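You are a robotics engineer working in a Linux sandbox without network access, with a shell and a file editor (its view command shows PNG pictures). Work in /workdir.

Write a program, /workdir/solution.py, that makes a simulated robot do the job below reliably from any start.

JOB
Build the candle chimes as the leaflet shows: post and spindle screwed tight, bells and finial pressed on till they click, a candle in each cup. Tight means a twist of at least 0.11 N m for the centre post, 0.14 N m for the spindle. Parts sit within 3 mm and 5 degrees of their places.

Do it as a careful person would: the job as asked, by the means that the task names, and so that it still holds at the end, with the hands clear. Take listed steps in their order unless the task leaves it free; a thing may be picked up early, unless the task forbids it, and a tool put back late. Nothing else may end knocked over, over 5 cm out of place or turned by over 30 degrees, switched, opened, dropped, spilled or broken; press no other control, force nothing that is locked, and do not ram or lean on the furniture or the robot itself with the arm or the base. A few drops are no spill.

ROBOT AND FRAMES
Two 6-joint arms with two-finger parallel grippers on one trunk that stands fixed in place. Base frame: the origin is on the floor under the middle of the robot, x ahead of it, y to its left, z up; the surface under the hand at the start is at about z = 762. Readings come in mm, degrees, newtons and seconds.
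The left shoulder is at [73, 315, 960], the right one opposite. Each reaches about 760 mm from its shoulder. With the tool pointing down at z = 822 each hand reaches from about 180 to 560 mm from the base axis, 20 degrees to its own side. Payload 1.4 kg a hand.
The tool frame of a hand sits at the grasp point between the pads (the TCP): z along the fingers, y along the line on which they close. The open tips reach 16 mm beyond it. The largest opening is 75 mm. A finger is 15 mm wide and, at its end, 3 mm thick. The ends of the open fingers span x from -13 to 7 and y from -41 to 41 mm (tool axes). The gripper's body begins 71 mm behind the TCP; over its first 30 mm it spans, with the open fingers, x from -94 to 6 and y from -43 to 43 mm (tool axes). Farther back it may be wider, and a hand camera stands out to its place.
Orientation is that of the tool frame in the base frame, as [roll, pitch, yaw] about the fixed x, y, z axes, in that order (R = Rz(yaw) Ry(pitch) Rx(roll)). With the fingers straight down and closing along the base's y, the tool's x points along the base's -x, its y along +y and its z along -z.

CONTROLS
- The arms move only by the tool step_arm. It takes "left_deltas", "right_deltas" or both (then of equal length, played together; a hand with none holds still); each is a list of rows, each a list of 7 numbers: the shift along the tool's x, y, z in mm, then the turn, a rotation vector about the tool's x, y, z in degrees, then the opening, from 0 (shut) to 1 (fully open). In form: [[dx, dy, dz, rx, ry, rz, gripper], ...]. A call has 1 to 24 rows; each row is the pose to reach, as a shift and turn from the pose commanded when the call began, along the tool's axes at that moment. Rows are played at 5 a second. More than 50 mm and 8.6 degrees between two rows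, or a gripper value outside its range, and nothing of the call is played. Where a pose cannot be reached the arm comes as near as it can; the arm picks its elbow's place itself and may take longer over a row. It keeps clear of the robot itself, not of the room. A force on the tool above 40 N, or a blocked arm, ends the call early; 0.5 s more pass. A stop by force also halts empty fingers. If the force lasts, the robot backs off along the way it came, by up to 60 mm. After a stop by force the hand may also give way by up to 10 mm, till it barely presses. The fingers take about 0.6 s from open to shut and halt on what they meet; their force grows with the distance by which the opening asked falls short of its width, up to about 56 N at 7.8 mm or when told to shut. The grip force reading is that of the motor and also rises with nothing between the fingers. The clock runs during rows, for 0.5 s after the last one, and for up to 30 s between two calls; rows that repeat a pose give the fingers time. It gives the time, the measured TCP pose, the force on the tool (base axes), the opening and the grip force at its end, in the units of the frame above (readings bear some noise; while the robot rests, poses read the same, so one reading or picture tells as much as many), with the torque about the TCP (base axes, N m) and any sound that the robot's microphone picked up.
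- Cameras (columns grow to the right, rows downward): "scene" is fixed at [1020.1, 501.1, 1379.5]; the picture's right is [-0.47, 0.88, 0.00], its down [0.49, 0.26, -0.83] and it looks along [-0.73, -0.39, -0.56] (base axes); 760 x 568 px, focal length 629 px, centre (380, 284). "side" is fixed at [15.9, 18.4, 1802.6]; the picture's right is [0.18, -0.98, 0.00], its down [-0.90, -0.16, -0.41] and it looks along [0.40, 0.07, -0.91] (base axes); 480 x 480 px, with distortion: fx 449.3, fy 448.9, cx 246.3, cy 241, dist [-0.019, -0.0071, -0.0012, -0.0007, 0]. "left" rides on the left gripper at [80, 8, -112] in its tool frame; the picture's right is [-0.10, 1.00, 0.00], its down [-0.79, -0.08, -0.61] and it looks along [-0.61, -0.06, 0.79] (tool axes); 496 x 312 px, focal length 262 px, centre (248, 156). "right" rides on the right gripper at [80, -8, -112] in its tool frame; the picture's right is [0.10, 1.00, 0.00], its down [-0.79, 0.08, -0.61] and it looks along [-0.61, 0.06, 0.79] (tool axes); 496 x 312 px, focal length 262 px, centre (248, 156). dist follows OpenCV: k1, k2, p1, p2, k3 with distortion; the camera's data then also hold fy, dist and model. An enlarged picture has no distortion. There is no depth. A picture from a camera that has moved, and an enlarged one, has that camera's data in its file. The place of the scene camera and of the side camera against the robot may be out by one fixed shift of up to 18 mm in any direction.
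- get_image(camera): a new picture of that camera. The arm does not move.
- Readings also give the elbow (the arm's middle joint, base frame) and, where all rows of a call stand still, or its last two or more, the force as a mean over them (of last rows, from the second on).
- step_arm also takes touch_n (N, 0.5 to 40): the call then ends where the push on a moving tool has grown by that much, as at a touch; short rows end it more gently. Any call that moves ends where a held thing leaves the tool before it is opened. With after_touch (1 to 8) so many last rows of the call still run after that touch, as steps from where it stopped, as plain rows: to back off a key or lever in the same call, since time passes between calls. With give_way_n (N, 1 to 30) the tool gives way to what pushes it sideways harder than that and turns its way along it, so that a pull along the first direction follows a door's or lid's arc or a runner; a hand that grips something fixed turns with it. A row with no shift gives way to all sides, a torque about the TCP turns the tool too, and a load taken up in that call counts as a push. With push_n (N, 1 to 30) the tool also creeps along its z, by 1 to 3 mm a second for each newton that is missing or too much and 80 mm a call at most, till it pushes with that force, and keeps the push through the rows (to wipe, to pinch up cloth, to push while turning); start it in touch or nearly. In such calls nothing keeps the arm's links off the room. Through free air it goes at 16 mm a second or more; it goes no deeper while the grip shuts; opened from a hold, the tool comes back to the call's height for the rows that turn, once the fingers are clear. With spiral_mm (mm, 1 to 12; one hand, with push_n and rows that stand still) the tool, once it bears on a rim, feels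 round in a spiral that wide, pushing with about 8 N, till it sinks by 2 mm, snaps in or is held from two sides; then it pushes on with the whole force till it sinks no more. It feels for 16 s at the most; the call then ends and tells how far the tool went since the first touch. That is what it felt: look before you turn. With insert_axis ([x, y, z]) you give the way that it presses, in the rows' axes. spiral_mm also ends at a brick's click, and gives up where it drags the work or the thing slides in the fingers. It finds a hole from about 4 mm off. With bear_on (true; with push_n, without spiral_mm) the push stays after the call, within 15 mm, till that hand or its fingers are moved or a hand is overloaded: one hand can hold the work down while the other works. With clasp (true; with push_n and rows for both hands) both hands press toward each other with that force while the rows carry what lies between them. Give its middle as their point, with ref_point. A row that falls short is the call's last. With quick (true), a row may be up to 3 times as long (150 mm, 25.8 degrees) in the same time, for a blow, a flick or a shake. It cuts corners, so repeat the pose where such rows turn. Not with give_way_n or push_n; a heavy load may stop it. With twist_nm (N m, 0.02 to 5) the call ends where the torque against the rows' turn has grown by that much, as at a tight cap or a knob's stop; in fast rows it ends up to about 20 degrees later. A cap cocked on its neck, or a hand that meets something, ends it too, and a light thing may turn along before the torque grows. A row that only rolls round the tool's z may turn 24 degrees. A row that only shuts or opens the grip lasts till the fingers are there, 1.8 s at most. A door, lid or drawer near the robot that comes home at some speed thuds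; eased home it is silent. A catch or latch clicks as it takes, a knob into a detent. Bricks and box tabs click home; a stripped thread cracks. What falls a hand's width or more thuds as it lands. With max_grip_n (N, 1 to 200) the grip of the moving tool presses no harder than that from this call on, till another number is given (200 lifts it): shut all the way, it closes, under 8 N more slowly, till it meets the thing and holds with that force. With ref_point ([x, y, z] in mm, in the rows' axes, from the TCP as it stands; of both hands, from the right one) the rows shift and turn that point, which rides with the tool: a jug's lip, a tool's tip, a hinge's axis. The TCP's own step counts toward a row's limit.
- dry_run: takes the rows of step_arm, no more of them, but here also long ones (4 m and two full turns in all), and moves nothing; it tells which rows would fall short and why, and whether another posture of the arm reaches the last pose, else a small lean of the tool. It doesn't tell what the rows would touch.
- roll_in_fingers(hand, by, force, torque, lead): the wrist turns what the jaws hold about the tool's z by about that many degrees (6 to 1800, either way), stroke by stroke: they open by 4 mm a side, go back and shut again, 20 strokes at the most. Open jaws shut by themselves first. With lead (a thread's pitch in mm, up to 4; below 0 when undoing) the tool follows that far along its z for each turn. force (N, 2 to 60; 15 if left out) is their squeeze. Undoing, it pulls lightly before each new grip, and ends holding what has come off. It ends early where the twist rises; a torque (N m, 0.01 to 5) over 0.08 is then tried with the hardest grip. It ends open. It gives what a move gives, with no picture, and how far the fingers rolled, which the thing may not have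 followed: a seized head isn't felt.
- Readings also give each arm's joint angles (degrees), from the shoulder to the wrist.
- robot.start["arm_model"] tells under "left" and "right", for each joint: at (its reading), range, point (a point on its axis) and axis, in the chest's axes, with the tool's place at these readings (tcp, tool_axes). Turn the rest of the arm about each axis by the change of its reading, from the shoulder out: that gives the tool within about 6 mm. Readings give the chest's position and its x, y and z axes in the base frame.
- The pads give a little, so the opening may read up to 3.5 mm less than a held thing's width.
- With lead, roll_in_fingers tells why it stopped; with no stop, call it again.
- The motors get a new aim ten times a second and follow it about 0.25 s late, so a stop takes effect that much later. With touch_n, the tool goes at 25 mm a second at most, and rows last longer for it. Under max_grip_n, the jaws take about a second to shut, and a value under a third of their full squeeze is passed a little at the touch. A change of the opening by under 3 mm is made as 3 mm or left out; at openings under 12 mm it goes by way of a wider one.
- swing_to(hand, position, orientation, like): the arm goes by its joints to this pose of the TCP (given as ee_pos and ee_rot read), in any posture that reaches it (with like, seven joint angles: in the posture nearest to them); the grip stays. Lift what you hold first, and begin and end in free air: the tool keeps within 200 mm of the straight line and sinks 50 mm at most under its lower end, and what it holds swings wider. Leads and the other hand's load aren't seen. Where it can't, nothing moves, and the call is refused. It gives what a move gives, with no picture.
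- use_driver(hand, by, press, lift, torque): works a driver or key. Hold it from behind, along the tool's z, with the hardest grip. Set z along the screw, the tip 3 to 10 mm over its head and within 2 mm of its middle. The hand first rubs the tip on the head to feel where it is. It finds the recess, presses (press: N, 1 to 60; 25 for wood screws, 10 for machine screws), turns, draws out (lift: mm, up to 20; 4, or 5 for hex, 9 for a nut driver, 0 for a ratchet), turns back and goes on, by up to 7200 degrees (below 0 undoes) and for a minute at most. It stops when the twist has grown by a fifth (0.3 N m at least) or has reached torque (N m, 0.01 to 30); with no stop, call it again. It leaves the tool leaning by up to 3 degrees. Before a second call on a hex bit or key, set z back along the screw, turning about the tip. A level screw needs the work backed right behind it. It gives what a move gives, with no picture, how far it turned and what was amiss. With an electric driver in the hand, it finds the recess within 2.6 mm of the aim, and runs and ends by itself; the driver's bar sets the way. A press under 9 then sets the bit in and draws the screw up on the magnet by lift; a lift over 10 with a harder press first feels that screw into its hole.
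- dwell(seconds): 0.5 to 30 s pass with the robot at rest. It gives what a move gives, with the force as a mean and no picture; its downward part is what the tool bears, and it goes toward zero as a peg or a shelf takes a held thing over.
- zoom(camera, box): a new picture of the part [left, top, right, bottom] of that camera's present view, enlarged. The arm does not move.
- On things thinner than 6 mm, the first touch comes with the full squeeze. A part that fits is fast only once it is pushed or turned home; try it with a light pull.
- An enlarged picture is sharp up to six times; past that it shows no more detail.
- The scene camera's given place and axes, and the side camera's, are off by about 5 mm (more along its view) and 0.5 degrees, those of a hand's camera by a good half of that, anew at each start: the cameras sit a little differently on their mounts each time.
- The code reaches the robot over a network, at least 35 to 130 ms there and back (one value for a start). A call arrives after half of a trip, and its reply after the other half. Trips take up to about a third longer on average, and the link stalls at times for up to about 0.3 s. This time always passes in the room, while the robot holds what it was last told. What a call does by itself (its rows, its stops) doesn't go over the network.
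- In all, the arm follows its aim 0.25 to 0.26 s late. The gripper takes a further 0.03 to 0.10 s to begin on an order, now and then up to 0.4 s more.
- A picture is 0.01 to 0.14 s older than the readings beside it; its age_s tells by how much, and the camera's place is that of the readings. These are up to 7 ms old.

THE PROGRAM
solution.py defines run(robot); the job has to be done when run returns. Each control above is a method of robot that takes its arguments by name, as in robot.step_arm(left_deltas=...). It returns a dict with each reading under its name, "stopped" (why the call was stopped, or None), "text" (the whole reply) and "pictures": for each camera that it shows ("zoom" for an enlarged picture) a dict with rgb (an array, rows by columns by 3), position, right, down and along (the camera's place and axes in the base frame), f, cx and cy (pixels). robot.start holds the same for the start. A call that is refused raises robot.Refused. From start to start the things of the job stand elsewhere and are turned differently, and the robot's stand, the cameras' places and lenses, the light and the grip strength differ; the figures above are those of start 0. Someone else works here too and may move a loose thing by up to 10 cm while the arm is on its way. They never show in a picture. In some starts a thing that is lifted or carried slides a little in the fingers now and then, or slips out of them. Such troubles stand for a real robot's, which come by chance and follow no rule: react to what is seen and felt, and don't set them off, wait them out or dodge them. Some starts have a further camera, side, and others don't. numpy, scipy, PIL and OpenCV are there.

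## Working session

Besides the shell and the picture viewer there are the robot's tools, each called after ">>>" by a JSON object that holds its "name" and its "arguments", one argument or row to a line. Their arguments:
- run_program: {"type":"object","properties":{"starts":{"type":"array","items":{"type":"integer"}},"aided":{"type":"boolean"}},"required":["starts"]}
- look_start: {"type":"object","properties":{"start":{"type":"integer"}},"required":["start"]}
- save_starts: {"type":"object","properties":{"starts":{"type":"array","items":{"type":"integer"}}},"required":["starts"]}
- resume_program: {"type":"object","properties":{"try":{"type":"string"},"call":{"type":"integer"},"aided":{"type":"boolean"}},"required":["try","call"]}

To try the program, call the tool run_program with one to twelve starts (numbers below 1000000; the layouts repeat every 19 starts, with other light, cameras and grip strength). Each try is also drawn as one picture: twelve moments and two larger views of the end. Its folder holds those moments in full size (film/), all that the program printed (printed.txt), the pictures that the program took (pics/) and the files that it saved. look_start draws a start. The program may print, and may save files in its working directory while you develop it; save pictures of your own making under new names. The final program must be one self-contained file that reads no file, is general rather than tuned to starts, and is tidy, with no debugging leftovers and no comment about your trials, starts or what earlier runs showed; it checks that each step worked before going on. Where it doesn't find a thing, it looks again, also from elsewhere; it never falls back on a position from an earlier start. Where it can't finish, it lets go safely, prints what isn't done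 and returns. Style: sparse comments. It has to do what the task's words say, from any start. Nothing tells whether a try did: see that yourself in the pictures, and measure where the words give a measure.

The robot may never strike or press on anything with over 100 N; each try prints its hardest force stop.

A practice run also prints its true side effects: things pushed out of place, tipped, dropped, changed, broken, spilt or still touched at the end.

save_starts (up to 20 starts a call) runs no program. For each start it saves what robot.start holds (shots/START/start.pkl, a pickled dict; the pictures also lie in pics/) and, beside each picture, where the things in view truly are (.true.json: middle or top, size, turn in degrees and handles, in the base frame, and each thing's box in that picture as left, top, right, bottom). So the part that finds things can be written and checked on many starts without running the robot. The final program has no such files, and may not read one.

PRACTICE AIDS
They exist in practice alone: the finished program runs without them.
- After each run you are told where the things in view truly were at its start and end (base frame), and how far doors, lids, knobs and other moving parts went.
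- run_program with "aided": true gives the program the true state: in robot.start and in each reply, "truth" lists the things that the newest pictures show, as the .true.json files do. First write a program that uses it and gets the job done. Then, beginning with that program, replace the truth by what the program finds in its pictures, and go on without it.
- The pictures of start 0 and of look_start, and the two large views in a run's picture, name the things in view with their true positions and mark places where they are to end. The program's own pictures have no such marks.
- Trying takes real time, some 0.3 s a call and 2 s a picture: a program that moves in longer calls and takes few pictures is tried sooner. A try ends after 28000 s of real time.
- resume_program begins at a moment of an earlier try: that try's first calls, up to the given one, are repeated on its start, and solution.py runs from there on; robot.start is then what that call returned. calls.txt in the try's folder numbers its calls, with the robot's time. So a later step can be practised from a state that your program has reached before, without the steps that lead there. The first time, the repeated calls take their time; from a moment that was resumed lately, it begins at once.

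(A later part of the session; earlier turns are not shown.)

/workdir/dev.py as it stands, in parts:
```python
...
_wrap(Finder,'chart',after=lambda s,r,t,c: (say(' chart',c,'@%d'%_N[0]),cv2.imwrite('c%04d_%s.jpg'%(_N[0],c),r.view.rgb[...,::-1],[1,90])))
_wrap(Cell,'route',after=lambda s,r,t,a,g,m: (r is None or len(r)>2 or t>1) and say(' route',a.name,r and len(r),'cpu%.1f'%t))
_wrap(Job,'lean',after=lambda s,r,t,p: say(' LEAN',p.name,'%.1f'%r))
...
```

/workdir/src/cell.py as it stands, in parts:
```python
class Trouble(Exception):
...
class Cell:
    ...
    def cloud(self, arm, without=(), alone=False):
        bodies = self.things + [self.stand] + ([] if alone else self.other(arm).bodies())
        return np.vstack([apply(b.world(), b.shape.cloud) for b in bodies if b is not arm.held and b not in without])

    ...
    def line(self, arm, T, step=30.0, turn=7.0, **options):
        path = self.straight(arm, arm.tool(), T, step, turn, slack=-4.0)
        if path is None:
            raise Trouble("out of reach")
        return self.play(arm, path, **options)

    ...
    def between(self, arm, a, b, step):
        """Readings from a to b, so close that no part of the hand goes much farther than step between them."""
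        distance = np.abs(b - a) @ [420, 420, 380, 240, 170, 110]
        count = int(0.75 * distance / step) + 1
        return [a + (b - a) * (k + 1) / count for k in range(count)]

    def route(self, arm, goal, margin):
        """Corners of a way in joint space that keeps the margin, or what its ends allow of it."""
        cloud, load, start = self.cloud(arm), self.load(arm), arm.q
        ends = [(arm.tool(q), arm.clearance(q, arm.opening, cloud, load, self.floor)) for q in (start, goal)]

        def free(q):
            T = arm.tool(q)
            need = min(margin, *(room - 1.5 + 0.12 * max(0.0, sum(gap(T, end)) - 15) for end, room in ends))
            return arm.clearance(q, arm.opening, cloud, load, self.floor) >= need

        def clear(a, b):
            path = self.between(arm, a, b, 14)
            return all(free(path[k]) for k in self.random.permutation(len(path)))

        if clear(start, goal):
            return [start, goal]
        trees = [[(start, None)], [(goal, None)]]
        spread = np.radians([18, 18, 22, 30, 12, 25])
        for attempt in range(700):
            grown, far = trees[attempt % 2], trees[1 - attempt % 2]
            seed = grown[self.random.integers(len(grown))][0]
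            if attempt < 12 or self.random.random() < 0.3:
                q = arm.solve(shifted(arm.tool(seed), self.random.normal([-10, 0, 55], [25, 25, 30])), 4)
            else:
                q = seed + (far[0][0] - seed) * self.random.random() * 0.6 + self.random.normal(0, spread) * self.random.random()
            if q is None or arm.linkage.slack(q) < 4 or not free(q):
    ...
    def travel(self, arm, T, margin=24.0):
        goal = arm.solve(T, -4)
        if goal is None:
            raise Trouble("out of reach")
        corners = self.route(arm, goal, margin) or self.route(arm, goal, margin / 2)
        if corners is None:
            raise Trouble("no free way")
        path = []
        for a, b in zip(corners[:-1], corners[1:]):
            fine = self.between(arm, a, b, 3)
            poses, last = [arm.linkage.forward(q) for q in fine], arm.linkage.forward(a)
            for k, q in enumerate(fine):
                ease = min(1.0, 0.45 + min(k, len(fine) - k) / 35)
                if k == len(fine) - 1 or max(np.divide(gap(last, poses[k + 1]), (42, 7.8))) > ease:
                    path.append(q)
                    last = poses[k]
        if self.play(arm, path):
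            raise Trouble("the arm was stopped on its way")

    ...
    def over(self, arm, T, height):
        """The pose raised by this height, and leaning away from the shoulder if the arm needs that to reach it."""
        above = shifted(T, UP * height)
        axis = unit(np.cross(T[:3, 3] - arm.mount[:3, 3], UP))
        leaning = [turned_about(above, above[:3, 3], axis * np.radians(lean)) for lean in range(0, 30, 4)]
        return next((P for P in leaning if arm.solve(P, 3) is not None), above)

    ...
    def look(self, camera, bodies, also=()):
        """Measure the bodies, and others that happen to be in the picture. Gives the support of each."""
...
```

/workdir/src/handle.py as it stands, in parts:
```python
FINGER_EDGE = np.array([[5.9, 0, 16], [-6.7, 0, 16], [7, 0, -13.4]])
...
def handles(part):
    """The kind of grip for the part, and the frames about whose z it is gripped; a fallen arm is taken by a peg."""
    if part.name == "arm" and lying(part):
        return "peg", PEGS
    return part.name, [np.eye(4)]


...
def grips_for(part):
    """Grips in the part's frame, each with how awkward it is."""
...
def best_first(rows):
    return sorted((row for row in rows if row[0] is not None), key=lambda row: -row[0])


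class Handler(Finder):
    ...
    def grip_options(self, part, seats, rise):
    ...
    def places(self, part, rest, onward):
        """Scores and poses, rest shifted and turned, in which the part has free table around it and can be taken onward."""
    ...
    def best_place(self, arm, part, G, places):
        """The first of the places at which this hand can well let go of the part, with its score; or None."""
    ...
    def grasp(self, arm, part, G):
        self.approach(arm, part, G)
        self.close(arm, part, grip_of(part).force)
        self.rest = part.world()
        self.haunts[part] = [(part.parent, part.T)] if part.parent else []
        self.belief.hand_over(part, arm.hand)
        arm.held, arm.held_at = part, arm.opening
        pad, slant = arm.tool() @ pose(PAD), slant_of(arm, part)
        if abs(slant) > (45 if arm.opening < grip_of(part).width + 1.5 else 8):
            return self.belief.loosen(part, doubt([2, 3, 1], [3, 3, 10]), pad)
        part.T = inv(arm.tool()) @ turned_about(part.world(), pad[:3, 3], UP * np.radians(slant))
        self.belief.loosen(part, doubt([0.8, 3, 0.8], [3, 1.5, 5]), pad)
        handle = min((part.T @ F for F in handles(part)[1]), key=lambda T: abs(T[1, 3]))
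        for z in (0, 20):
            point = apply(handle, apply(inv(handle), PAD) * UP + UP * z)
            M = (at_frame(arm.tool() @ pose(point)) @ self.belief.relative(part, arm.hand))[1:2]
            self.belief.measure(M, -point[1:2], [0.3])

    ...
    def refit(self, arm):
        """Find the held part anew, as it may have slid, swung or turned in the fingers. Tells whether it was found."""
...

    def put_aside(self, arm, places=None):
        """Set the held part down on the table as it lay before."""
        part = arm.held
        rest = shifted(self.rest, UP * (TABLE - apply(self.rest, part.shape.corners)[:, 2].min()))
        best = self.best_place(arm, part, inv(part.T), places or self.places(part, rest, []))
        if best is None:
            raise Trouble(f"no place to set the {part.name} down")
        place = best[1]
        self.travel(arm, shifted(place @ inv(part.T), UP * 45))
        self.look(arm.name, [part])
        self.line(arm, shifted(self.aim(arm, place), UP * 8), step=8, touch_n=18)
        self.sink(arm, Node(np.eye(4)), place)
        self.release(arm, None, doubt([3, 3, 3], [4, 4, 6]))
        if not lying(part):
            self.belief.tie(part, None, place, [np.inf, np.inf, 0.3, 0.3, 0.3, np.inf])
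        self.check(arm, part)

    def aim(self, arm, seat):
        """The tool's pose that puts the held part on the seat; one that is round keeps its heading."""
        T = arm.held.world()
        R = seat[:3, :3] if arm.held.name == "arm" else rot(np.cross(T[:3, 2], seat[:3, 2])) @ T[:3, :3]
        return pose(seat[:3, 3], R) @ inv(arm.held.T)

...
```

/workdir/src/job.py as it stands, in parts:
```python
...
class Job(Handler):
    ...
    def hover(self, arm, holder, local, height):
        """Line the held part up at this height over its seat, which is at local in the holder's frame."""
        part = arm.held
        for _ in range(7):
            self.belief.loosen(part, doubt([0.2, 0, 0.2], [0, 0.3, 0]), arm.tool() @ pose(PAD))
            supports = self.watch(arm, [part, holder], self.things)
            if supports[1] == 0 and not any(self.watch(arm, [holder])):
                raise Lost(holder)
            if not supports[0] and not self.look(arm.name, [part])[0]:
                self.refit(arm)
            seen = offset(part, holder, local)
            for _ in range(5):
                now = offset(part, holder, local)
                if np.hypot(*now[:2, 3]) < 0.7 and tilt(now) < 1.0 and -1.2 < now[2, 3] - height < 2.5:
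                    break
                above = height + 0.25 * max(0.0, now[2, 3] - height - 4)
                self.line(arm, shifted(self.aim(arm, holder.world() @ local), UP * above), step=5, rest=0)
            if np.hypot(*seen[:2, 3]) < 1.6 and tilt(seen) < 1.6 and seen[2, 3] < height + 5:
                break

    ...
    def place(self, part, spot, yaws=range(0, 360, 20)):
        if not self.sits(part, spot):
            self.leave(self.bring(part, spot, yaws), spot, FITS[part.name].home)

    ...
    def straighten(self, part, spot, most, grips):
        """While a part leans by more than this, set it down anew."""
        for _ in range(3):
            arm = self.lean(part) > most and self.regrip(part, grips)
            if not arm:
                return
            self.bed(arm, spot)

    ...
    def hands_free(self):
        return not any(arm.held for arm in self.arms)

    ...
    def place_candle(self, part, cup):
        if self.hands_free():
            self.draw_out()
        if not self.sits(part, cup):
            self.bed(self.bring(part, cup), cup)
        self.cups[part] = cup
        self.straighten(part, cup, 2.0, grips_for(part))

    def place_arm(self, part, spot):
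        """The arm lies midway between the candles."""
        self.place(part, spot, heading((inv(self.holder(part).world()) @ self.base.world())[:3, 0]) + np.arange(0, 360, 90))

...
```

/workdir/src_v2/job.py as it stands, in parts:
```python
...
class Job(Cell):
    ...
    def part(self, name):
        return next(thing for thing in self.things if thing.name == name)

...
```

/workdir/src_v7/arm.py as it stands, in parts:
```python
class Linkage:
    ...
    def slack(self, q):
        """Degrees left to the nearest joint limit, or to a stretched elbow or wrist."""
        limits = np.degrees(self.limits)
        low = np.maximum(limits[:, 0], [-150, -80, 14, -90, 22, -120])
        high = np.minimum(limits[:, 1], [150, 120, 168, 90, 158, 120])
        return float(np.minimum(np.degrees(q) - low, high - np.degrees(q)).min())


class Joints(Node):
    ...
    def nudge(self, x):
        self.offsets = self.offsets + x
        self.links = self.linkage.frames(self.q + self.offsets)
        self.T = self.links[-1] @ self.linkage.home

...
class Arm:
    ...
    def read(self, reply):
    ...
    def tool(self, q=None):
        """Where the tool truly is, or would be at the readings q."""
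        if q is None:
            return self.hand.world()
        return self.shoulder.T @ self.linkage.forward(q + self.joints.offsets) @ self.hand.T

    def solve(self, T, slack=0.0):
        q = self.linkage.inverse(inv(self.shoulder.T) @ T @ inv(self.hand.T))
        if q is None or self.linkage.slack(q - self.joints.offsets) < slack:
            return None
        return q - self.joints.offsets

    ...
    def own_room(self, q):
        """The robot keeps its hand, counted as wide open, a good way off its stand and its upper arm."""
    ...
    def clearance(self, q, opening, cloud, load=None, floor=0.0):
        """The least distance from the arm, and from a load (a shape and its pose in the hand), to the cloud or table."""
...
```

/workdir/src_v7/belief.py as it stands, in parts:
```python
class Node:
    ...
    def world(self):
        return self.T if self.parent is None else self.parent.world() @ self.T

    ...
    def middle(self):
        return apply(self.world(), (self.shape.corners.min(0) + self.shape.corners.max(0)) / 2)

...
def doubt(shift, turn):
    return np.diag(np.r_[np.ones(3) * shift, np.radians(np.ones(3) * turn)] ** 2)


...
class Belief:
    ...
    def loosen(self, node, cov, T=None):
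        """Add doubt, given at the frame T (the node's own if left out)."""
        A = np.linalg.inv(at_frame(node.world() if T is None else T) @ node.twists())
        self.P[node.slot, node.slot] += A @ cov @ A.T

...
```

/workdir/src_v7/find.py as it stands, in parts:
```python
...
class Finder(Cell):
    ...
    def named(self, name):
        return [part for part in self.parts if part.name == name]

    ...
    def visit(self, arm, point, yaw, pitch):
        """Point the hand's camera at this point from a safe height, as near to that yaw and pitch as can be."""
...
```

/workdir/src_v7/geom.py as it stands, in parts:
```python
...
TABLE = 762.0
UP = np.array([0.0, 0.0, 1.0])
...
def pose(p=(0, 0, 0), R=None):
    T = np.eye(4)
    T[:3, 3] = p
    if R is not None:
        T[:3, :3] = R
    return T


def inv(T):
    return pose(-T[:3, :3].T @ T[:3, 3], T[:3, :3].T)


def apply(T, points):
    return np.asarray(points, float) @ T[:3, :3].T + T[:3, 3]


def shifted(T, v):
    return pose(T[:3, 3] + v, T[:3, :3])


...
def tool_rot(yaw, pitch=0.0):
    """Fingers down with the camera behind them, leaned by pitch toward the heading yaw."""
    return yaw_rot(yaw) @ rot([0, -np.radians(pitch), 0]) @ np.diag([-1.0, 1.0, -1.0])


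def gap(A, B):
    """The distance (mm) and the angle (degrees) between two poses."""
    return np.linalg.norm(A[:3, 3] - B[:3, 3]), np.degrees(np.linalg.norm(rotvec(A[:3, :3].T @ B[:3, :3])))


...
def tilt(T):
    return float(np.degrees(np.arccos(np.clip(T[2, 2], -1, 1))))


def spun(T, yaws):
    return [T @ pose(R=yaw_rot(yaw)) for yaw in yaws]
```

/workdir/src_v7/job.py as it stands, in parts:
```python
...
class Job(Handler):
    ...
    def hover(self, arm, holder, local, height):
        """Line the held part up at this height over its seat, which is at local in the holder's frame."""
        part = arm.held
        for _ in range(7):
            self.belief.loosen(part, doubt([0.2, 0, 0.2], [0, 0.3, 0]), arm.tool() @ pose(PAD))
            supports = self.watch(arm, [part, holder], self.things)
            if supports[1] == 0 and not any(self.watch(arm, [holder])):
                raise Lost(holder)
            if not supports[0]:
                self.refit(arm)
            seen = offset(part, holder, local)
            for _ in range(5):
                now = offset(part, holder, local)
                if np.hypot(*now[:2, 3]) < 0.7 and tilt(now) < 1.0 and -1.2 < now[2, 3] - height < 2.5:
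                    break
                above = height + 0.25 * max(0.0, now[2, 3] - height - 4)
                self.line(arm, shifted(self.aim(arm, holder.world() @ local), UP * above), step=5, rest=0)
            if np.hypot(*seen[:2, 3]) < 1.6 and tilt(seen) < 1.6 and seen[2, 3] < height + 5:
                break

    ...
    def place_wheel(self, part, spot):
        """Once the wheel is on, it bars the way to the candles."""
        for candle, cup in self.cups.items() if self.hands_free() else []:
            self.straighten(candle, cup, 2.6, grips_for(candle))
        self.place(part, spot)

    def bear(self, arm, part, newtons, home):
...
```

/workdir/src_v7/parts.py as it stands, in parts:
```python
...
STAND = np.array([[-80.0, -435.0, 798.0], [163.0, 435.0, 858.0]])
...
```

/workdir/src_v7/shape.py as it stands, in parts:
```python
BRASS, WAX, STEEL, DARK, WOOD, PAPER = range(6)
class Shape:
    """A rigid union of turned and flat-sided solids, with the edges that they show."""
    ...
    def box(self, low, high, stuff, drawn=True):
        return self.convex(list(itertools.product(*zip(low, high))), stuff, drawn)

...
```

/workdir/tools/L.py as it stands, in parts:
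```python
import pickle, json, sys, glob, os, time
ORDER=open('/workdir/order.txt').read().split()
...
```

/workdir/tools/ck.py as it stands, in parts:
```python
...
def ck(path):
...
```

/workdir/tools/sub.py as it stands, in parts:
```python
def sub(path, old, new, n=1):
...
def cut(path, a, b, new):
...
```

```bash
cd /workdir && a=$(grep -n "STEP 9" runs/039_start112/log.txt | head -1 | cut -d: -f1); b=$(grep -n "STEP 10" runs/039_start112/log.txt | head -1 | cut -d: -f1); sed -n "${a},${b}p" runs/039_start112/log.txt | grep -v "^  #\|BELIEF" | cut -c1-170 | head -75; grep -o "BELIEF base [0-9,-]* y[0-9-]*" runs/039_start112/log.txt | tr '\n' ';'
```

```text
STEP 9 vane wheel on the spindle 
 route left 4 cpu0.5 
   @889 left: fing 88/0.0 fing 96/0.0 base 88/1.9 cand 88/0.0 cand 83/0.2 cand 92/0.1 
   @892 right: fing 80/0.1 fing 86/0.0 base 87/3.0 cand 84/0.4 cand 90/0.0 cand 88/0.6 cand 87/0.0 
   @893 scene: cand 76/0.1 
 LEAN candle 0.3 
   @894 scene: cand 85/0.1 
   @895 side: cand 90/0.3 
 LEAN candle 0.4 
   @896 side: cand 83/0.0 
 LEAN candle 3.5 
 OPTION cpu1: 97 left [('lean 30 toward 34', array([441.4, 104.1, 846.5]))] 
-- grasp left candle 
-- approach left candle 
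 route left 3 cpu0.5 
-- check left candle 
   @902 left: cand 95/2.3 base 90/0.7 post 82/0.1 cand 92/0.0 
   @903 scene: cand 81/0.0 
   @904 scene: rack 86/0.1 fini 82/0.0 whee 90/0.0 
   @906 left: fing 94/0.0 fing 75/0.0 cand 91/0.6 base 88/0.3 post 85/0.1 cand 89/0.1 cand 96/0.1 cand 88/0.1 
   @908 left: fing 84/0.0 fing 71/0.0 cand 91/0.1 
-- bed candle 
   @915 left: fing 42/0.0 fing 56/0.0 base 82!3/2.6 
   @916 scene: base 18/0.0 base 89/4.9 
 sunk -5.2,3.2,1.0 tilt 1.0 yaw 21 
-- release left base 
   @926 left: fing 98/0.0 base 87/1.5 cand 89!3/0.7 post 73/0.1 cand 89/0.1 cand 94/0.1 cand 92/0.2 
   @927 scene: base 46/0.1 base 87/1.6 cand 95/0.5 
 VERIFIED candle 0.3,-0.5,0.0 tilt 4.2 yaw 17 
    TRUE candle 534,122,822 y-169 t0 f772; candle 456,110,822 y-155 t4 f771; candle 549,45,822 y-130 t0 f772; candle 472,31,822 y-151 t0 f772; 
 LEAN candle 4.2 
 OPTION cpu1: 98 left [('lean 31 toward 29', array([446.3, 111.2, 846.8]))] 
-- grasp left candle 
-- approach left candle 
-- check left candle 
   @932 left: cand 92/2.4 base 89/1.6 post 78/0.3 cand 91/0.1 
   @933 scene: cand 88/0.2 
   @934 scene: rack 87/0.1 fini 79/0.0 whee 90/0.0 
   @936 left: fing 96/0.0 fing 53/0.0 cand 88/0.5 base 89/0.4 post 87/0.2 cand 93/0.0 cand 95/0.1 cand 87/0.0 
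   @938 left: fing 88/0.0 fing 57/0.0 cand 88/0.7 
-- bed candle 
   @947 left: fing 45/0.0 fing 62/0.0 base 55/2.8 base 85/3.1 
   @948 scene: base 78/2.7 
 sunk -0.4,3.1,1.8 tilt 0.5 yaw 24 
-- release left base 
CANDLE (468.0, 122.0) tilt 0 -> 4 [468.0, 122.0, 822.0] 
   @959 left: fing 93/0.0 base 53/3.6 base 91/5.2 cand 88!3/1.4 post 76/0.1 cand 80/0.1 cand 96/0.1 cand 93/0.1 
   @960 scene: base 87/2.2 cand 88/1.0 
 VERIFIED candle 0.2,-0.8,-0.1 tilt 4.3 yaw 22 
    TRUE candle 548,124,822 y-176 t0 f772; candle 468,122,822 y-166 t4 f771; candle 552,45,822 y-138 t0 f772; candle 473,42,822 y-159 t0 f772; 
 LEAN candle 4.3 
 OPTION cpu1: 81 left [('lean 31 toward 25', array([458.9, 123.9, 846.6]))] 
-- grasp left candle 
-- approach left candle 
-- check left candle 
   @965 left: cand 94/0.9 base 94/0.7 post 81/0.0 cand 91/0.0 
   @966 scene: rack 88/0.1 fini 79/0.0 whee 90/0.0 
   @968 left: fing 97/0.0 fing 72/0.0 cand 88/0.7 base 87/0.6 post 81/0.2 cand 94/0.0 cand 94/0.1 cand 90/0.1 
   @970 left: fing 89/0.0 fing 70/0.0 cand 88/0.2 
-- bed candle 
CANDLE (468.0, 122.0) tilt 4 -> 1 [470.0, 121.0, 823.0] 
   @977 left: fing 47/0.0 fing 54/0.0 base 77!4/2.0 
   @978 scene: base 30/0.1 base 88/2.6 
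 sunk -4.5,4.1,-0.1 tilt 1.0 yaw 17 
-- release left base 
   @988 left: fing 98/0.0 fing 84/0.0 base 89/0.9 cand 88/2.5 post 71/0.1 cand 86/0.1 cand 94/0.1 cand 93/0.1 
   @989 scene: base 78/0.2 cand 92/3.0 
 VERIFIED candle 0.0,0.3,-0.2 tilt 1.9 yaw 11 
    TRUE candle 549,127,822 y-175 t0 f772; candle 470,122,822 y-169 t2 f772; candle 555,49,822 y-136 t0 f772; candle 477,43,822 y-157 t0 f772; 
   @990 scene: cand 83/0.1 
 LEAN candle 0.3 
-- take wheel 
 OPTION cpu1: 82 left [('lean 45 toward -39', array([ 399. , -198.9,  838.5])), ('lean 45 toward -26', array([504.7,  88.9, 995.7]))] 
-- grasp left wheel 
-- approach left wheel 
BELIEF base 495,73,778 y13;BELIEF base 496,73,778 y13;BELIEF base 495,73,778 y13;BELIEF base 495,73,778 y13;BELIEF base 495,73,778 y13;BELIEF base 495,73,778 y13;BELIEF base 495,74,778 y13;BELIEF base 495,74,778 y13;BELIEF base 495,74,778 y12;BELIEF base 495,74,778 y12;BELIEF base 495,74,778 y12;BELIEF base 509,87,778 y4;BELIEF base 509,86,778 y4;
```

```bash
cd /workdir && a=$(grep -n "STEP 6" runs/039_start115/log.txt | head -1 | cut -d: -f1); sed -n "${a},+62p" runs/039_start115/log.txt | grep -v "TRUE\|BELIEF" | cut -c1-220; grep -h "in hand" runs/039_*/log.txt | awk '{print $3,$5}' | tr '\n' ';' | head -c 2500
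```

```text
STEP 6 spindle screwed tight 
-- start_thread spindle 
-- take spindle 
 route left 3 cpu0.3 
  #595 t733 L16 468.5mm 60.8d g34 > 248.3 468.7 984.6 F1,1,0 M0.02 op33.6 sq0   
 OPTION cpu1: 85 right [('lean 22 toward 51', array([205.6, -42.3, 781.4])), ('lean 68 toward 42', array([390.5,  13.4, 929.6]))] 
-- grasp right spindle 
-- approach right spindle 
  #600 t735 R1 0.0mm 0.0d g45 > 245.9 -469.3 983.1 F0,-0,-1 M0.00 op44.6 sq0   
 route right None cpu10.6 
 route right None cpu12.5 
TROUBLE Trouble('no free way') t735 #600 travel:1004 <approach:1752 <grasp:1774 <lift:1792 <take:1832 <bring:1960 <start_thread:2132 <place_spindle:2096 <perform:2321 <build:2346 
  #601 t759 L3 1.2mm 0.4d g34 > 247.9 468.4 984.4 F-1,-0,0 M0.01 op33.6 sq0   
  #602 t760 L2 0.0mm 0.0d g36 > 248.0 468.4 984.4 F0,-1,-0 M0.01 op36.6 sq0   
  #603 t761 R3 1.5mm 0.5d g45 > 245.1 -469.1 982.2 F1,0,2 M-0.02 op44.6 sq0   
STEP 6 spindle screwed tight 
-- start_thread spindle 
-- take spindle 
 OPTION cpu0: 85 right [('lean 22 toward 51', array([205.6, -42.3, 781.4])), ('lean 68 toward 42', array([390.5,  13.4, 929.6]))] 
-- grasp right spindle 
-- approach right spindle 
  #608 t763 R1 0.0mm 0.0d g45 > 245.1 -469.1 982.2 F-1,-0,0 M0.03 op44.6 sq0   
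 route right None cpu10.6 
 route right None cpu13.5 
TROUBLE Trouble('no free way') t763 #608 travel:1004 <approach:1752 <grasp:1774 <lift:1792 <take:1832 <bring:1960 <start_thread:2132 <place_spindle:2096 <perform:2321 <build:2346 
  #609 t788 L3 0.4mm 0.0d g36 > 248.2 468.6 984.8 F-0,-0,0 M-0.01 op36.6 sq0   
  #610 t789 R3 1.5mm 0.1d g45 > 243.7 -468.9 980.9 F1,-1,0 M-0.01 op44.6 sq0   
STEP 6 spindle screwed tight 
-- start_thread spindle 
-- take spindle 
 OPTION cpu0: 85 right [('lean 22 toward 51', array([205.6, -42.3, 781.4])), ('lean 68 toward 42', array([390.5,  13.4, 929.6]))] 
-- grasp right spindle 
-- approach right spindle 
  #615 t791 R1 0.0mm 0.0d g45 > 243.7 -468.9 980.9 F1,-1,0 M-0.02 op44.6 sq0   
 route right None cpu11.2 
 route right 5 cpu10.9 
  #616 t818 R24 551.9mm 89.9d g45 > 227.9 55.1 847.2 F2,4,-0 M-0.04 op44.6 sq0   
  #617 t820 R6 103.0mm 19.3d g45 > 200.4 -43.7 824.6 F0,1,-0 M0.01 op44.6 sq0   
-- check right spindle 
   @618 right: fing 77/0.0 fing 76/0.0 spin 72/4.2 
   @619 scene: spin 79/0.1 
 chart right @620 
 guess spindle 0.70 at [198.  -50.5 772.4] cpu0.2 
   @621 right: spin 76/1.9 spin 39/1.9 spin 55/2.5 
 confirm spindle False  
   @622 scene: rack 85/0.1 whee 84/0.0 fini 80/0.0 bell 62/0.0 
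  #623 t824 R5 31.8mm 0.4d g45 touch_=18 > 203.2 -41.5 796.1 F-2,-3,2 M-0.01 op44.6 sq0   
   @624 right: fing 52/0.0 fing 74/0.0 spin 77/0.3 
  #625 t825 R3 13.9mm 0.2d g45 touch_=18 > 204.2 -42.4 782.6 F-0,-0,0 M-0.03 op44.6 sq0   
   @626 right: fing 44/0.0 fing 78/0.0 spin 79/0.4 
  #627 t826 R2 1.4mm 0.2d g45 > 204.7 -42.6 781.1 F-0,-0,0 M-0.04 op44.6 sq0   
  #628 t828 R2 0.7mm 0.1d g45 > 204.7 -42.6 781.1 F-1,-1,-0 M-0.02 op44.6 sq0   
  #629 t829 R2 0.6mm 0.1d g45 > 205.5 -42.5 780.7 F-0,-1,0 M-0.04 op44.6 sq0   
  #630 t831 R3 0.0mm 0.0d g0 max_gr=30 > 206.8 -42.6 779.9 F-1,-0,0 M0.02 op21.2 sq26   
  #631 t833 R6 47.0mm 0.1d g0 > 207.1 -43.7 821.7 F-0,-0,-0 M-0.01 op21.2 sq26   
   @632 right: fing 70/0.0 fing 53/0.0 spin 60/1.2 spin 61/4.4 
 in hand -2.6,0.0,-0.4 tilt 0.5 yaw 0 
 route right None cpu14.0 
 route right 5 cpu5.0 
0.2,0.2,2.0 0.3;-0.3,-1.1,0.9 0.6;-0.4,-1.1,2.2 0.4;0.0,0.2,1.4 1.1;-0.9,-0.2,1.1 1.1;-3.0,-0.5,4.5 1.7;-0.9,-0.1,1.3 0.2;1.0,0.6,-0.0 0.9;0.2,-0.0,-0.3 0.8;-0.4,0.4,-0.5 0.7;-1.4,-0.8,-0.4 0.3;-0.1,-0.1,-0.2 0.8;0.9,1.0,3.9 0.8;-0.7,-2.0,1.8 0.7;-0.5,-1.7,0.9 0.1;-0.5,0.2,2.3 0.3;-0.7,-2.1,2.5 0.7;-0.1,0.4,1.3 0.4;-1.6,-0.0,0.8 0.5;2.1,-0.4,0.2 1.2;0.5,0.3,-0.4 0.5;-0.1,-1.3,2.5 0.1;-0.3,-0.5,0.3 1.7;1.0,0.0,2.7 0.1;-0.5,-0.5,2.5 0.6;-1.8,-1.4,0.9 1.8;-1.3,-2.3,1.3 1.2;-0.0,0.3,1.8 0.5;-1.1,-0.0,1.1 1.6;-1.0,-0.1,0.9 0.8;-1.4,0.1,-1.1 0.4;-1.2,0.5,-1.1 0.6;-3.2,0.7,-3.5 1.3;-0.3,0.4,0.1 0.4;-3.0,-0.1,-2.8 1.3;0.3,0.5,1.5 0.5;-0.7,0.7,-1.6 0.6;-0.6,-0.9,1.3 0.8;2.4,0.9,1.4 1.3;1.7,0.5,-0.2 1.7;1.1,0.4,0.7 0.4;-0.8,-0.0,0.7 0.3;-0.3,-0.5,-1.4 0.3;-3.5,1.4,-1.0 0.1;0.1,-0.0,-0.0 0.2;-0.4,-0.1,-0.1 0.4;-0.2,-1.1,2.2 0.9;0.7,2.8,-0.7 0.3;-0.4,1.2,0.8 0.7;0.1,5.1,-1.7 0.7;-0.6,3.2,-1.5 0.6;-2.0,-0.2,1.1 0.1;-0.3,0.1,0.8 0.4;1.4,0.1,-0.0 1.8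;-0.5,-1.2,-0.4 0.4;-0.3,0.7,0.5 0.3;-0.2,-0.1,-1.0 0.7;0.0,0.3,2.7 0.2;-0.1,-0.3,1.0 0.3;0.4,-3.7,2.4 0.9;-0.2,-0.7,1.2 0.6;1.8,-2.9,1.9 1.0;1.3,0.9,1.2 0.7;-1.4,0.0,-0.4 0.4;1.1,0.2,-0.5 0.8;-0.2,-0.3,-0.4 0.5;-0.8,0.2,2.2 0.5;1.5,0.3,7.3 3.3;-0.4,-0.1,-0.1 0.4;0.7,0.3,1.8 0.2;-1.0,-0.8,1.0 0.9;0.3,-0.0,3.0 0.6;-0.0,-1.7,1.9 0.5;-0.9,-2.7,2.3 2.7;0.2,0.0,2.4 0.5;-5.2,-1.4,5.2 75.5;1.7,1.3,4.8 1.0;0.4,-1.8,1.8 1.0;-0.5,-1.3,2.2 0.5;-0.4,-2.2,1.2 1.3;0.5,-2.4,0.9 0.9;-1.4,0.4,1.5 0.5;-2.6,0.0,-0.4 0.5;1.5,-0.6,-0.6 1.5;-1.5,0.1,-1.0 0.4;0.5,0.4,0.9 0.3;-1.7,-0.1,0.3 0.7;-0.4,-0.1,-0.6 0.3;
```

```bash
cd /workdir && cat tools/ck.py; cat tools/plan3.py | head -40
```

```text
exec(open('/workdir/tools/L.py').read())
import types
_mod=types.ModuleType('devmod'); sys.modules['devmod']=_mod
for k,v in list(globals().items()):
    if isinstance(v,type): setattr(_mod,k,v)
def ck(path):
    n,s,extra=pickle.load(open(path,'rb')); s.shapes=make_shapes()
    for b in s.parts: b.shape=s.shapes[b.name]
    return s,extra
exec(open('/workdir/tools/plan2.py').read().split("if __name__")[0])
name=sys.argv[2]; rng=np.random.default_rng(1)
for s in map(int,sys.argv[1].split(',')):
  for k in range(4):
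    job=load(s); p=job.named(name)[0]; rest=RESTS[name][0 if name in('spindle','finial','candle') else 1]
    others=cKDTree(np.vstack([apply(t.world(),t.shape.cloud) for t in job.things if t is not p]))
    while True:
        R=yaw_rot(rng.uniform(0,360))@rot(level(rest.toward+90)*np.radians(rest.tilt))
        m=p.middle()*rng.uniform(.5,1); m=p.middle()+(job.base.middle()-p.middle())*rng.uniform(0,.6)+rng.normal(0,35,3)
        T=pose(m,R)@pose(-UP*CORES[name]); T=shifted(T,UP*(TABLE-apply(T,p.shape.corners)[:,2].min()))
        if others.query(apply(T,p.shape.cloud))[0].min()>2 and m[0]>200: break
    p.parent=None; p.T=T; job.steps0=job.steps
    print(s,p.middle().round(),int(heading(T[:3,2])),'room %d'%others.query(apply(T,p.shape.cloud))[0].min(),[x for x in plan(job,[name]) if not x.startswith('DRAW')][:1],flush=True)
```

```bash
cd /workdir && cat tools/L.py; python3 - <<'P'
exec(open('/workdir/tools/sub.py').read())
import shutil
J='src/job.py'
shutil.copy('src_v7/job.py',J)
sub(J,'''            if not supports[0]:
                self.refit(arm)
''','''            if not supports[0] and not self.look(arm.name, [part])[0]:
                self.refit(arm)
''',1)
sub(J,'''        for candle, cup in self.cups.items() if self.hands_free() else []:
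            self.straighten(candle, cup, 2.6, grips_for(candle))
        self.place(part, spot)
''','''        if self.hands_free():
            for candle in self.cups:
                self.belief.loosen(candle, doubt([0.3, 0.3, 0], [2, 2, 0]))
            for arm in self.arms:
                if self.visit(arm, self.base.middle() + UP * 40, 0, 25):
                    self.look(arm.name, [self.base, *self.cups])
            for candle, cup in self.cups.items():
                self.straighten(candle, cup, 2.0, grips_for(candle))
        self.place(part, spot)
''',1)
H='src/handle.py'
sub(H,'''        handle = min((part.T @ F for F in handles(part)[1]), key=lambda T: abs(T[1, 3]))
        for z in (0, 20):
''','''        for z in (0, 20):
            handle = min((part.T @ F for F in handles(part)[1]), key=lambda T: abs(T[1, 3]))
''',1)
P
cat > /tmp/t2.py <<'E'
exec(open('/workdir/tools/ck.py').read())
import time
np.set_printoptions(suppress=True,linewidth=200,precision=1)
s,_=ck('/workdir/runs/039_start115/ck_6.pkl')
s.stand.shape=Shape(20).box(*STAND, DARK, False).box((-40, -40, 858), (40, 40, 1500), DARK, False)
L,R=s.arms
for a in s.arms:
    a.joints.q=a.solve(pose([250, 470 * a.sign, 985], tool_rot(40 * a.sign, 10))); a.joints.nudge(np.zeros(6))
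    for k, link in a.links.items(): link.T = a.joints.links[k]
p=s.named('spindle')[0]; post=s.named('post')[0]
opts=best_first(s.grip_options(p,spun(post.world()@pose([0,0,133]),range(0,360,20)),20))
for o in opts[:8]: print('%.0f'%o.score,o.arm.name,180-tilt(o.stops[0][0]),o.stops[0][0][:3,3])
o=opts[0]; arm=o.arm; arm.opening=45
T=s.over(arm,p.world()@o.grip,45); cloud=s.cloud(arm)
for h in range(0,260,20):
    q=arm.solve(shifted(T,UP*h),-4)
    print(h, None if q is None else ('%.1f own %.1f slack %.1f'%(arm.clearance(q,45,cloud),arm.own_room(q),arm.linkage.slack(q)),np.degrees(q)))
print(np.degrees(arm.q))
E
python3 /tmp/t2.py
```

```text
import pickle, json, sys, glob, os, time
ORDER=open('/workdir/order.txt').read().split()
for f in ORDER:
    if os.path.exists(f'/workdir/src/{f}.py'): exec(compile(open(f'/workdir/src/{f}.py').read(),f'/workdir/src/{f}.py','exec'))
np.set_printoptions(suppress=True,linewidth=200,precision=2)
sys.path.insert(0,'/workdir/tools')
from mont import mont
def start(s): return pickle.load(open(f'/workdir/shots/{s}/start.pkl','rb'))
def truth(s):
    t={}
    for f in glob.glob(f'/workdir/shots/{s}/pics/*.true.json'):
        for o in json.load(open(f))['things']: t[(o['name'],tuple(o['centre']))]=o
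    return list(t.values())
def draw(view,traces,s=1):
    im=cv2.resize(view.rgb[...,::-1],None,fx=s,fy=s,interpolation=cv2.INTER_CUBIC).copy()
    for t in traces:
        if t is None or t.view is not view: continue
        uv=view.pixels(apply(t.body.world(),t.local))[0]; a=t.agreement() if hasattr(t,'found') else np.zeros(len(uv))
        for p,k,o in zip(uv,a,t.outer):
            c=((0,255,0) if o else (255,255,0)) if k>.4 else ((0,0,255) if o else (255,0,255))
            cv2.circle(im,tuple(np.round(((p+.5)*s-.5)*8).astype(int)),7,c,-1,cv2.LINE_AA,3)
    return im
85 right 21.894452266335833 [205.6 -42.3 781.4]
80 right 11.894452266335918 [204.1 -44.1 781. ]
76 left 11.894452266335918 [204.1 -44.1 781. ]
55 left 44.894452266335804 [208.5 -38.8 779.5]
0 ('12.8 own 13.2 slack 18.8', array([58.2, 43.8, 87. , 69.2, 86.3,  6.6]))
20 ('7.0 own 13.3 slack 15.4', array([58.2, 41.8, 85.5, 72.6, 86.3,  6.6]))
40 ('7.9 own 13.3 slack 11.7', array([58.1, 40. , 83.7, 76.3, 86.3,  6.6]))
60 ('13.2 own 19.3 slack 8.0', array([58.1, 38.5, 81.5, 80. , 86.3,  6.5]))
80 ('16.3 own 34.4 slack 4.1', array([58.1, 37.2, 78.8, 83.9, 86.4,  6.5]))
100 ('22.4 own 51.7 slack 0.1', array([58. , 36.3, 75.7, 87.9, 86.4,  6.5]))
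120 None
140 None
160 None
180 None
200 None
220 None
240 None
[-41.2  -2.8 105.   66.5  89.5  -1.4]
```

```bash
cd /workdir && python3 - <<'P'
exec(open('/workdir/tools/sub.py').read())
C='src/cell.py'
cut(C,'    def route(self','        def clear(a, b):','''    def route(self, arm, goal, margin, shaft=0):
        """Corners of a way in joint space that keeps the margin, or what its ends and a shaft over each allow of it."""
        cloud, load, start = self.cloud(arm), self.load(arm), arm.q

        def room(q):
            return arm.clearance(q, arm.opening, cloud, load, self.floor)

        trees = [[(start, None)], [(goal, None)]]
        for tree in trees:
            for _ in range(shaft // 15):
                q = arm.solve(shifted(arm.tool(tree[-1][0]), UP * 15), 2)
                if q is None or room(q) < 5:
                    break
                tree.append((q, tree[-1]))
        ends = [(arm.tool(q), room(q)) for tree in trees for q, _ in tree]

        def free(q):
            T = arm.tool(q)
            return room(q) >= min(margin, *(left - 1.5 + 0.12 * max(0.0, sum(gap(T, end)) - 15) for end, left in ends))

''')
sub(C,'''        trees = [[(start, None)], [(goal, None)]]
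        spread =''','''        spread =''',1)
sub(C,'self.route(arm, goal, margin) or self.route(arm, goal, margin / 2)','self.route(arm, goal, margin) or self.route(arm, goal, margin, 120) or self.route(arm, goal, margin / 2, 120)',1)
sub('dev.py',"after=lambda s,r,t,a,g,m: (r is None","after=lambda s,r,t,a,g,m,*x: (r is None",1)
P
cat >> /tmp/t2.py <<'E'
goal=arm.solve(T,-4)
for m,sh in((24,120),(12,120)):
  for k in range(5):
    t=time.time(); c=s.route(arm,goal,m,sh)
    if c is None: print(m,sh,None,'%.1f'%(time.time()-t)); continue
    path=[q for a,b in zip(c[:-1],c[1:]) for q in s.between(arm,a,b,14)]
    print(m,sh,len(c),'%.1f'%(time.time()-t),np.array([arm.clearance(q,45,cloud) for q in path[-24:]]).round(0))
E
python3 /tmp/t2.py | tail -10
```

```text
24 120 3 1.1 [45. 43. 38. 37. 39. 40. 41. 42. 42. 43. 42. 41. 39. 35. 31. 24. 19. 14. 14. 13.  7.  9. 13. 13.]
24 120 3 1.1 [45. 44. 42. 43. 45. 45. 45. 45. 45. 45. 41. 39. 34. 29. 24. 19. 18. 16. 15. 10.  7. 12. 14. 13.]
24 120 3 2.6 [22. 21. 22. 22. 23. 23. 23. 23. 22. 22. 21. 20. 19. 17. 15. 14. 11.  8.  7.  7.  5.  9. 14. 13.]
24 120 4 1.0 [45. 45. 45. 45. 43. 40. 36. 32. 30. 29. 25. 20. 17. 14. 12. 10.  9. 10.  9.  8.  6.  8. 13. 13.]
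24 120 4 1.0 [45. 45. 37. 25. 20. 20. 20. 21. 20. 20. 19. 18. 17. 15. 16. 14. 13. 10.  8.  7.  5.  8. 14. 13.]
12 120 3 0.9 [32. 28. 20. 16. 17. 18. 18. 17. 19. 17. 17. 17. 16. 14. 16. 14. 13. 10.  8.  7.  5.  8. 14. 13.]
12 120 4 0.7 [45. 45. 39. 30. 26. 17. 16. 16. 15. 15. 16. 16. 13. 12. 11. 10. 13. 11.  8.  6.  6.  8. 13. 13.]
12 120 4 0.9 [36. 27. 22. 17. 16. 17. 18. 18. 19. 19. 19. 19. 18. 17. 15.  9.  6.  7. 10.  6.  6. 10. 13. 13.]
12 120 3 1.1 [32. 28. 20. 16. 17. 18. 18. 17. 19. 17. 17. 17. 16. 14. 16. 14. 13. 10.  8.  7.  5.  8. 14. 13.]
12 120 4 1.0 [45. 45. 45. 45. 45. 45. 45. 45. 44. 42. 38. 35. 29. 23. 17. 12.  7.  6.  7.  9.  8. 10. 13. 13.]
```

```bash
cd /workdir && python3 - <<'P'
exec(open('/workdir/tools/sub.py').read())
H='src/handle.py'
cut(H,'    def put_aside(self','        self.look(arm.name, [part])\n        self.line(arm, shifted(self.aim(arm, place), UP * 8)','''    def put_aside(self, arm, places=None):
        """Set the held part down on the table as it lay before, or else as it hangs."""
        part, G = arm.held, inv(arm.held.T)
        best = places and self.best_place(arm, part, G, places)
        for rest in (self.rest, part.world()):
            lowest = np.r_[apply(rest, part.shape.corners), apply(rest @ G, FINGER_EDGE)][:, 2].min()
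            best = best or self.best_place(arm, part, G, self.places(part, shifted(rest, UP * (TABLE - lowest)), []))
        if best is None:
            raise Trouble(f"no place to set the {part.name} down")
        place = best[1]
        self.travel(arm, shifted(place @ G, UP * 45))
''')
P
grep -n "def put_aside" -A24 src/handle.py; diff src/job.py src_v7/job.py; cat > exp/cfg.py <<'E'
UNTIL=99
NO_SIDE=lambda st: int(abs(st['left_ee_pos'][0])*10)%3==0
E
./mk.sh dev.py exp/cfg.py; python3 -c "
for s in range(116,140): print(s,s%19,end='; ')"
```

```text
341:    def put_aside(self, arm, places=None):
342-        """Set the held part down on the table as it lay before, or else as it hangs."""
343-        part, G = arm.held, inv(arm.held.T)
344-        best = places and self.best_place(arm, part, G, places)
345-        for rest in (self.rest, part.world()):
346-            lowest = np.r_[apply(rest, part.shape.corners), apply(rest @ G, FINGER_EDGE)][:, 2].min()
347-            best = best or self.best_place(arm, part, G, self.places(part, shifted(rest, UP * (TABLE - lowest)), []))
348-        if best is None:
349-            raise Trouble(f"no place to set the {part.name} down")
350-        place = best[1]
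351-        self.travel(arm, shifted(place @ G, UP * 45))
352-        self.look(arm.name, [part])
353-        self.line(arm, shifted(self.aim(arm, place), UP * 8), step=8, touch_n=18)
354-        self.sink(arm, Node(np.eye(4)), place)
355-        self.release(arm, None, doubt([3, 3, 3], [4, 4, 6]))
356-        if not lying(part):
357-            self.belief.tie(part, None, place, [np.inf, np.inf, 0.3, 0.3, 0.3, np.inf])
358-        self.check(arm, part)
359-
360-    def aim(self, arm, seat):
361-        """The tool's pose that puts the held part on the seat; one that is round keeps its heading."""
362-        T = arm.held.world()
363-        R = seat[:3, :3] if arm.held.name == "arm" else rot(np.cross(T[:3, 2], seat[:3, 2])) @ T[:3, :3]
364-        return pose(seat[:3, 3], R) @ inv(arm.held.T)
365-
33c33
<             if not supports[0] and not self.look(arm.name, [part])[0]:
---
>             if not supports[0]:
205,212c205,206
<         if self.hands_free():
<             for candle in self.cups:
<                 self.belief.loosen(candle, doubt([0.3, 0.3, 0], [2, 2, 0]))
<             for arm in self.arms:
<                 if self.visit(arm, self.base.middle() + UP * 40, 0, 25):
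<                     self.look(arm.name, [self.base, *self.cups])
<             for candle, cup in self.cups.items():
<                 self.straighten(candle, cup, 2.0, grips_for(candle))
---
>         for candle, cup in self.cups.items() if self.hands_free() else []:
>             self.straighten(candle, cup, 2.6, grips_for(candle))
116 2; 117 3; 118 4; 119 5; 120 6; 121 7; 122 8; 123 9; 124 10; 125 11; 126 12; 127 13; 128 14; 129 15; 130 16; 131 17; 132 18; 133 0; 134 1; 135 2; 136 3; 137 4; 138 5; 139 6; 
```

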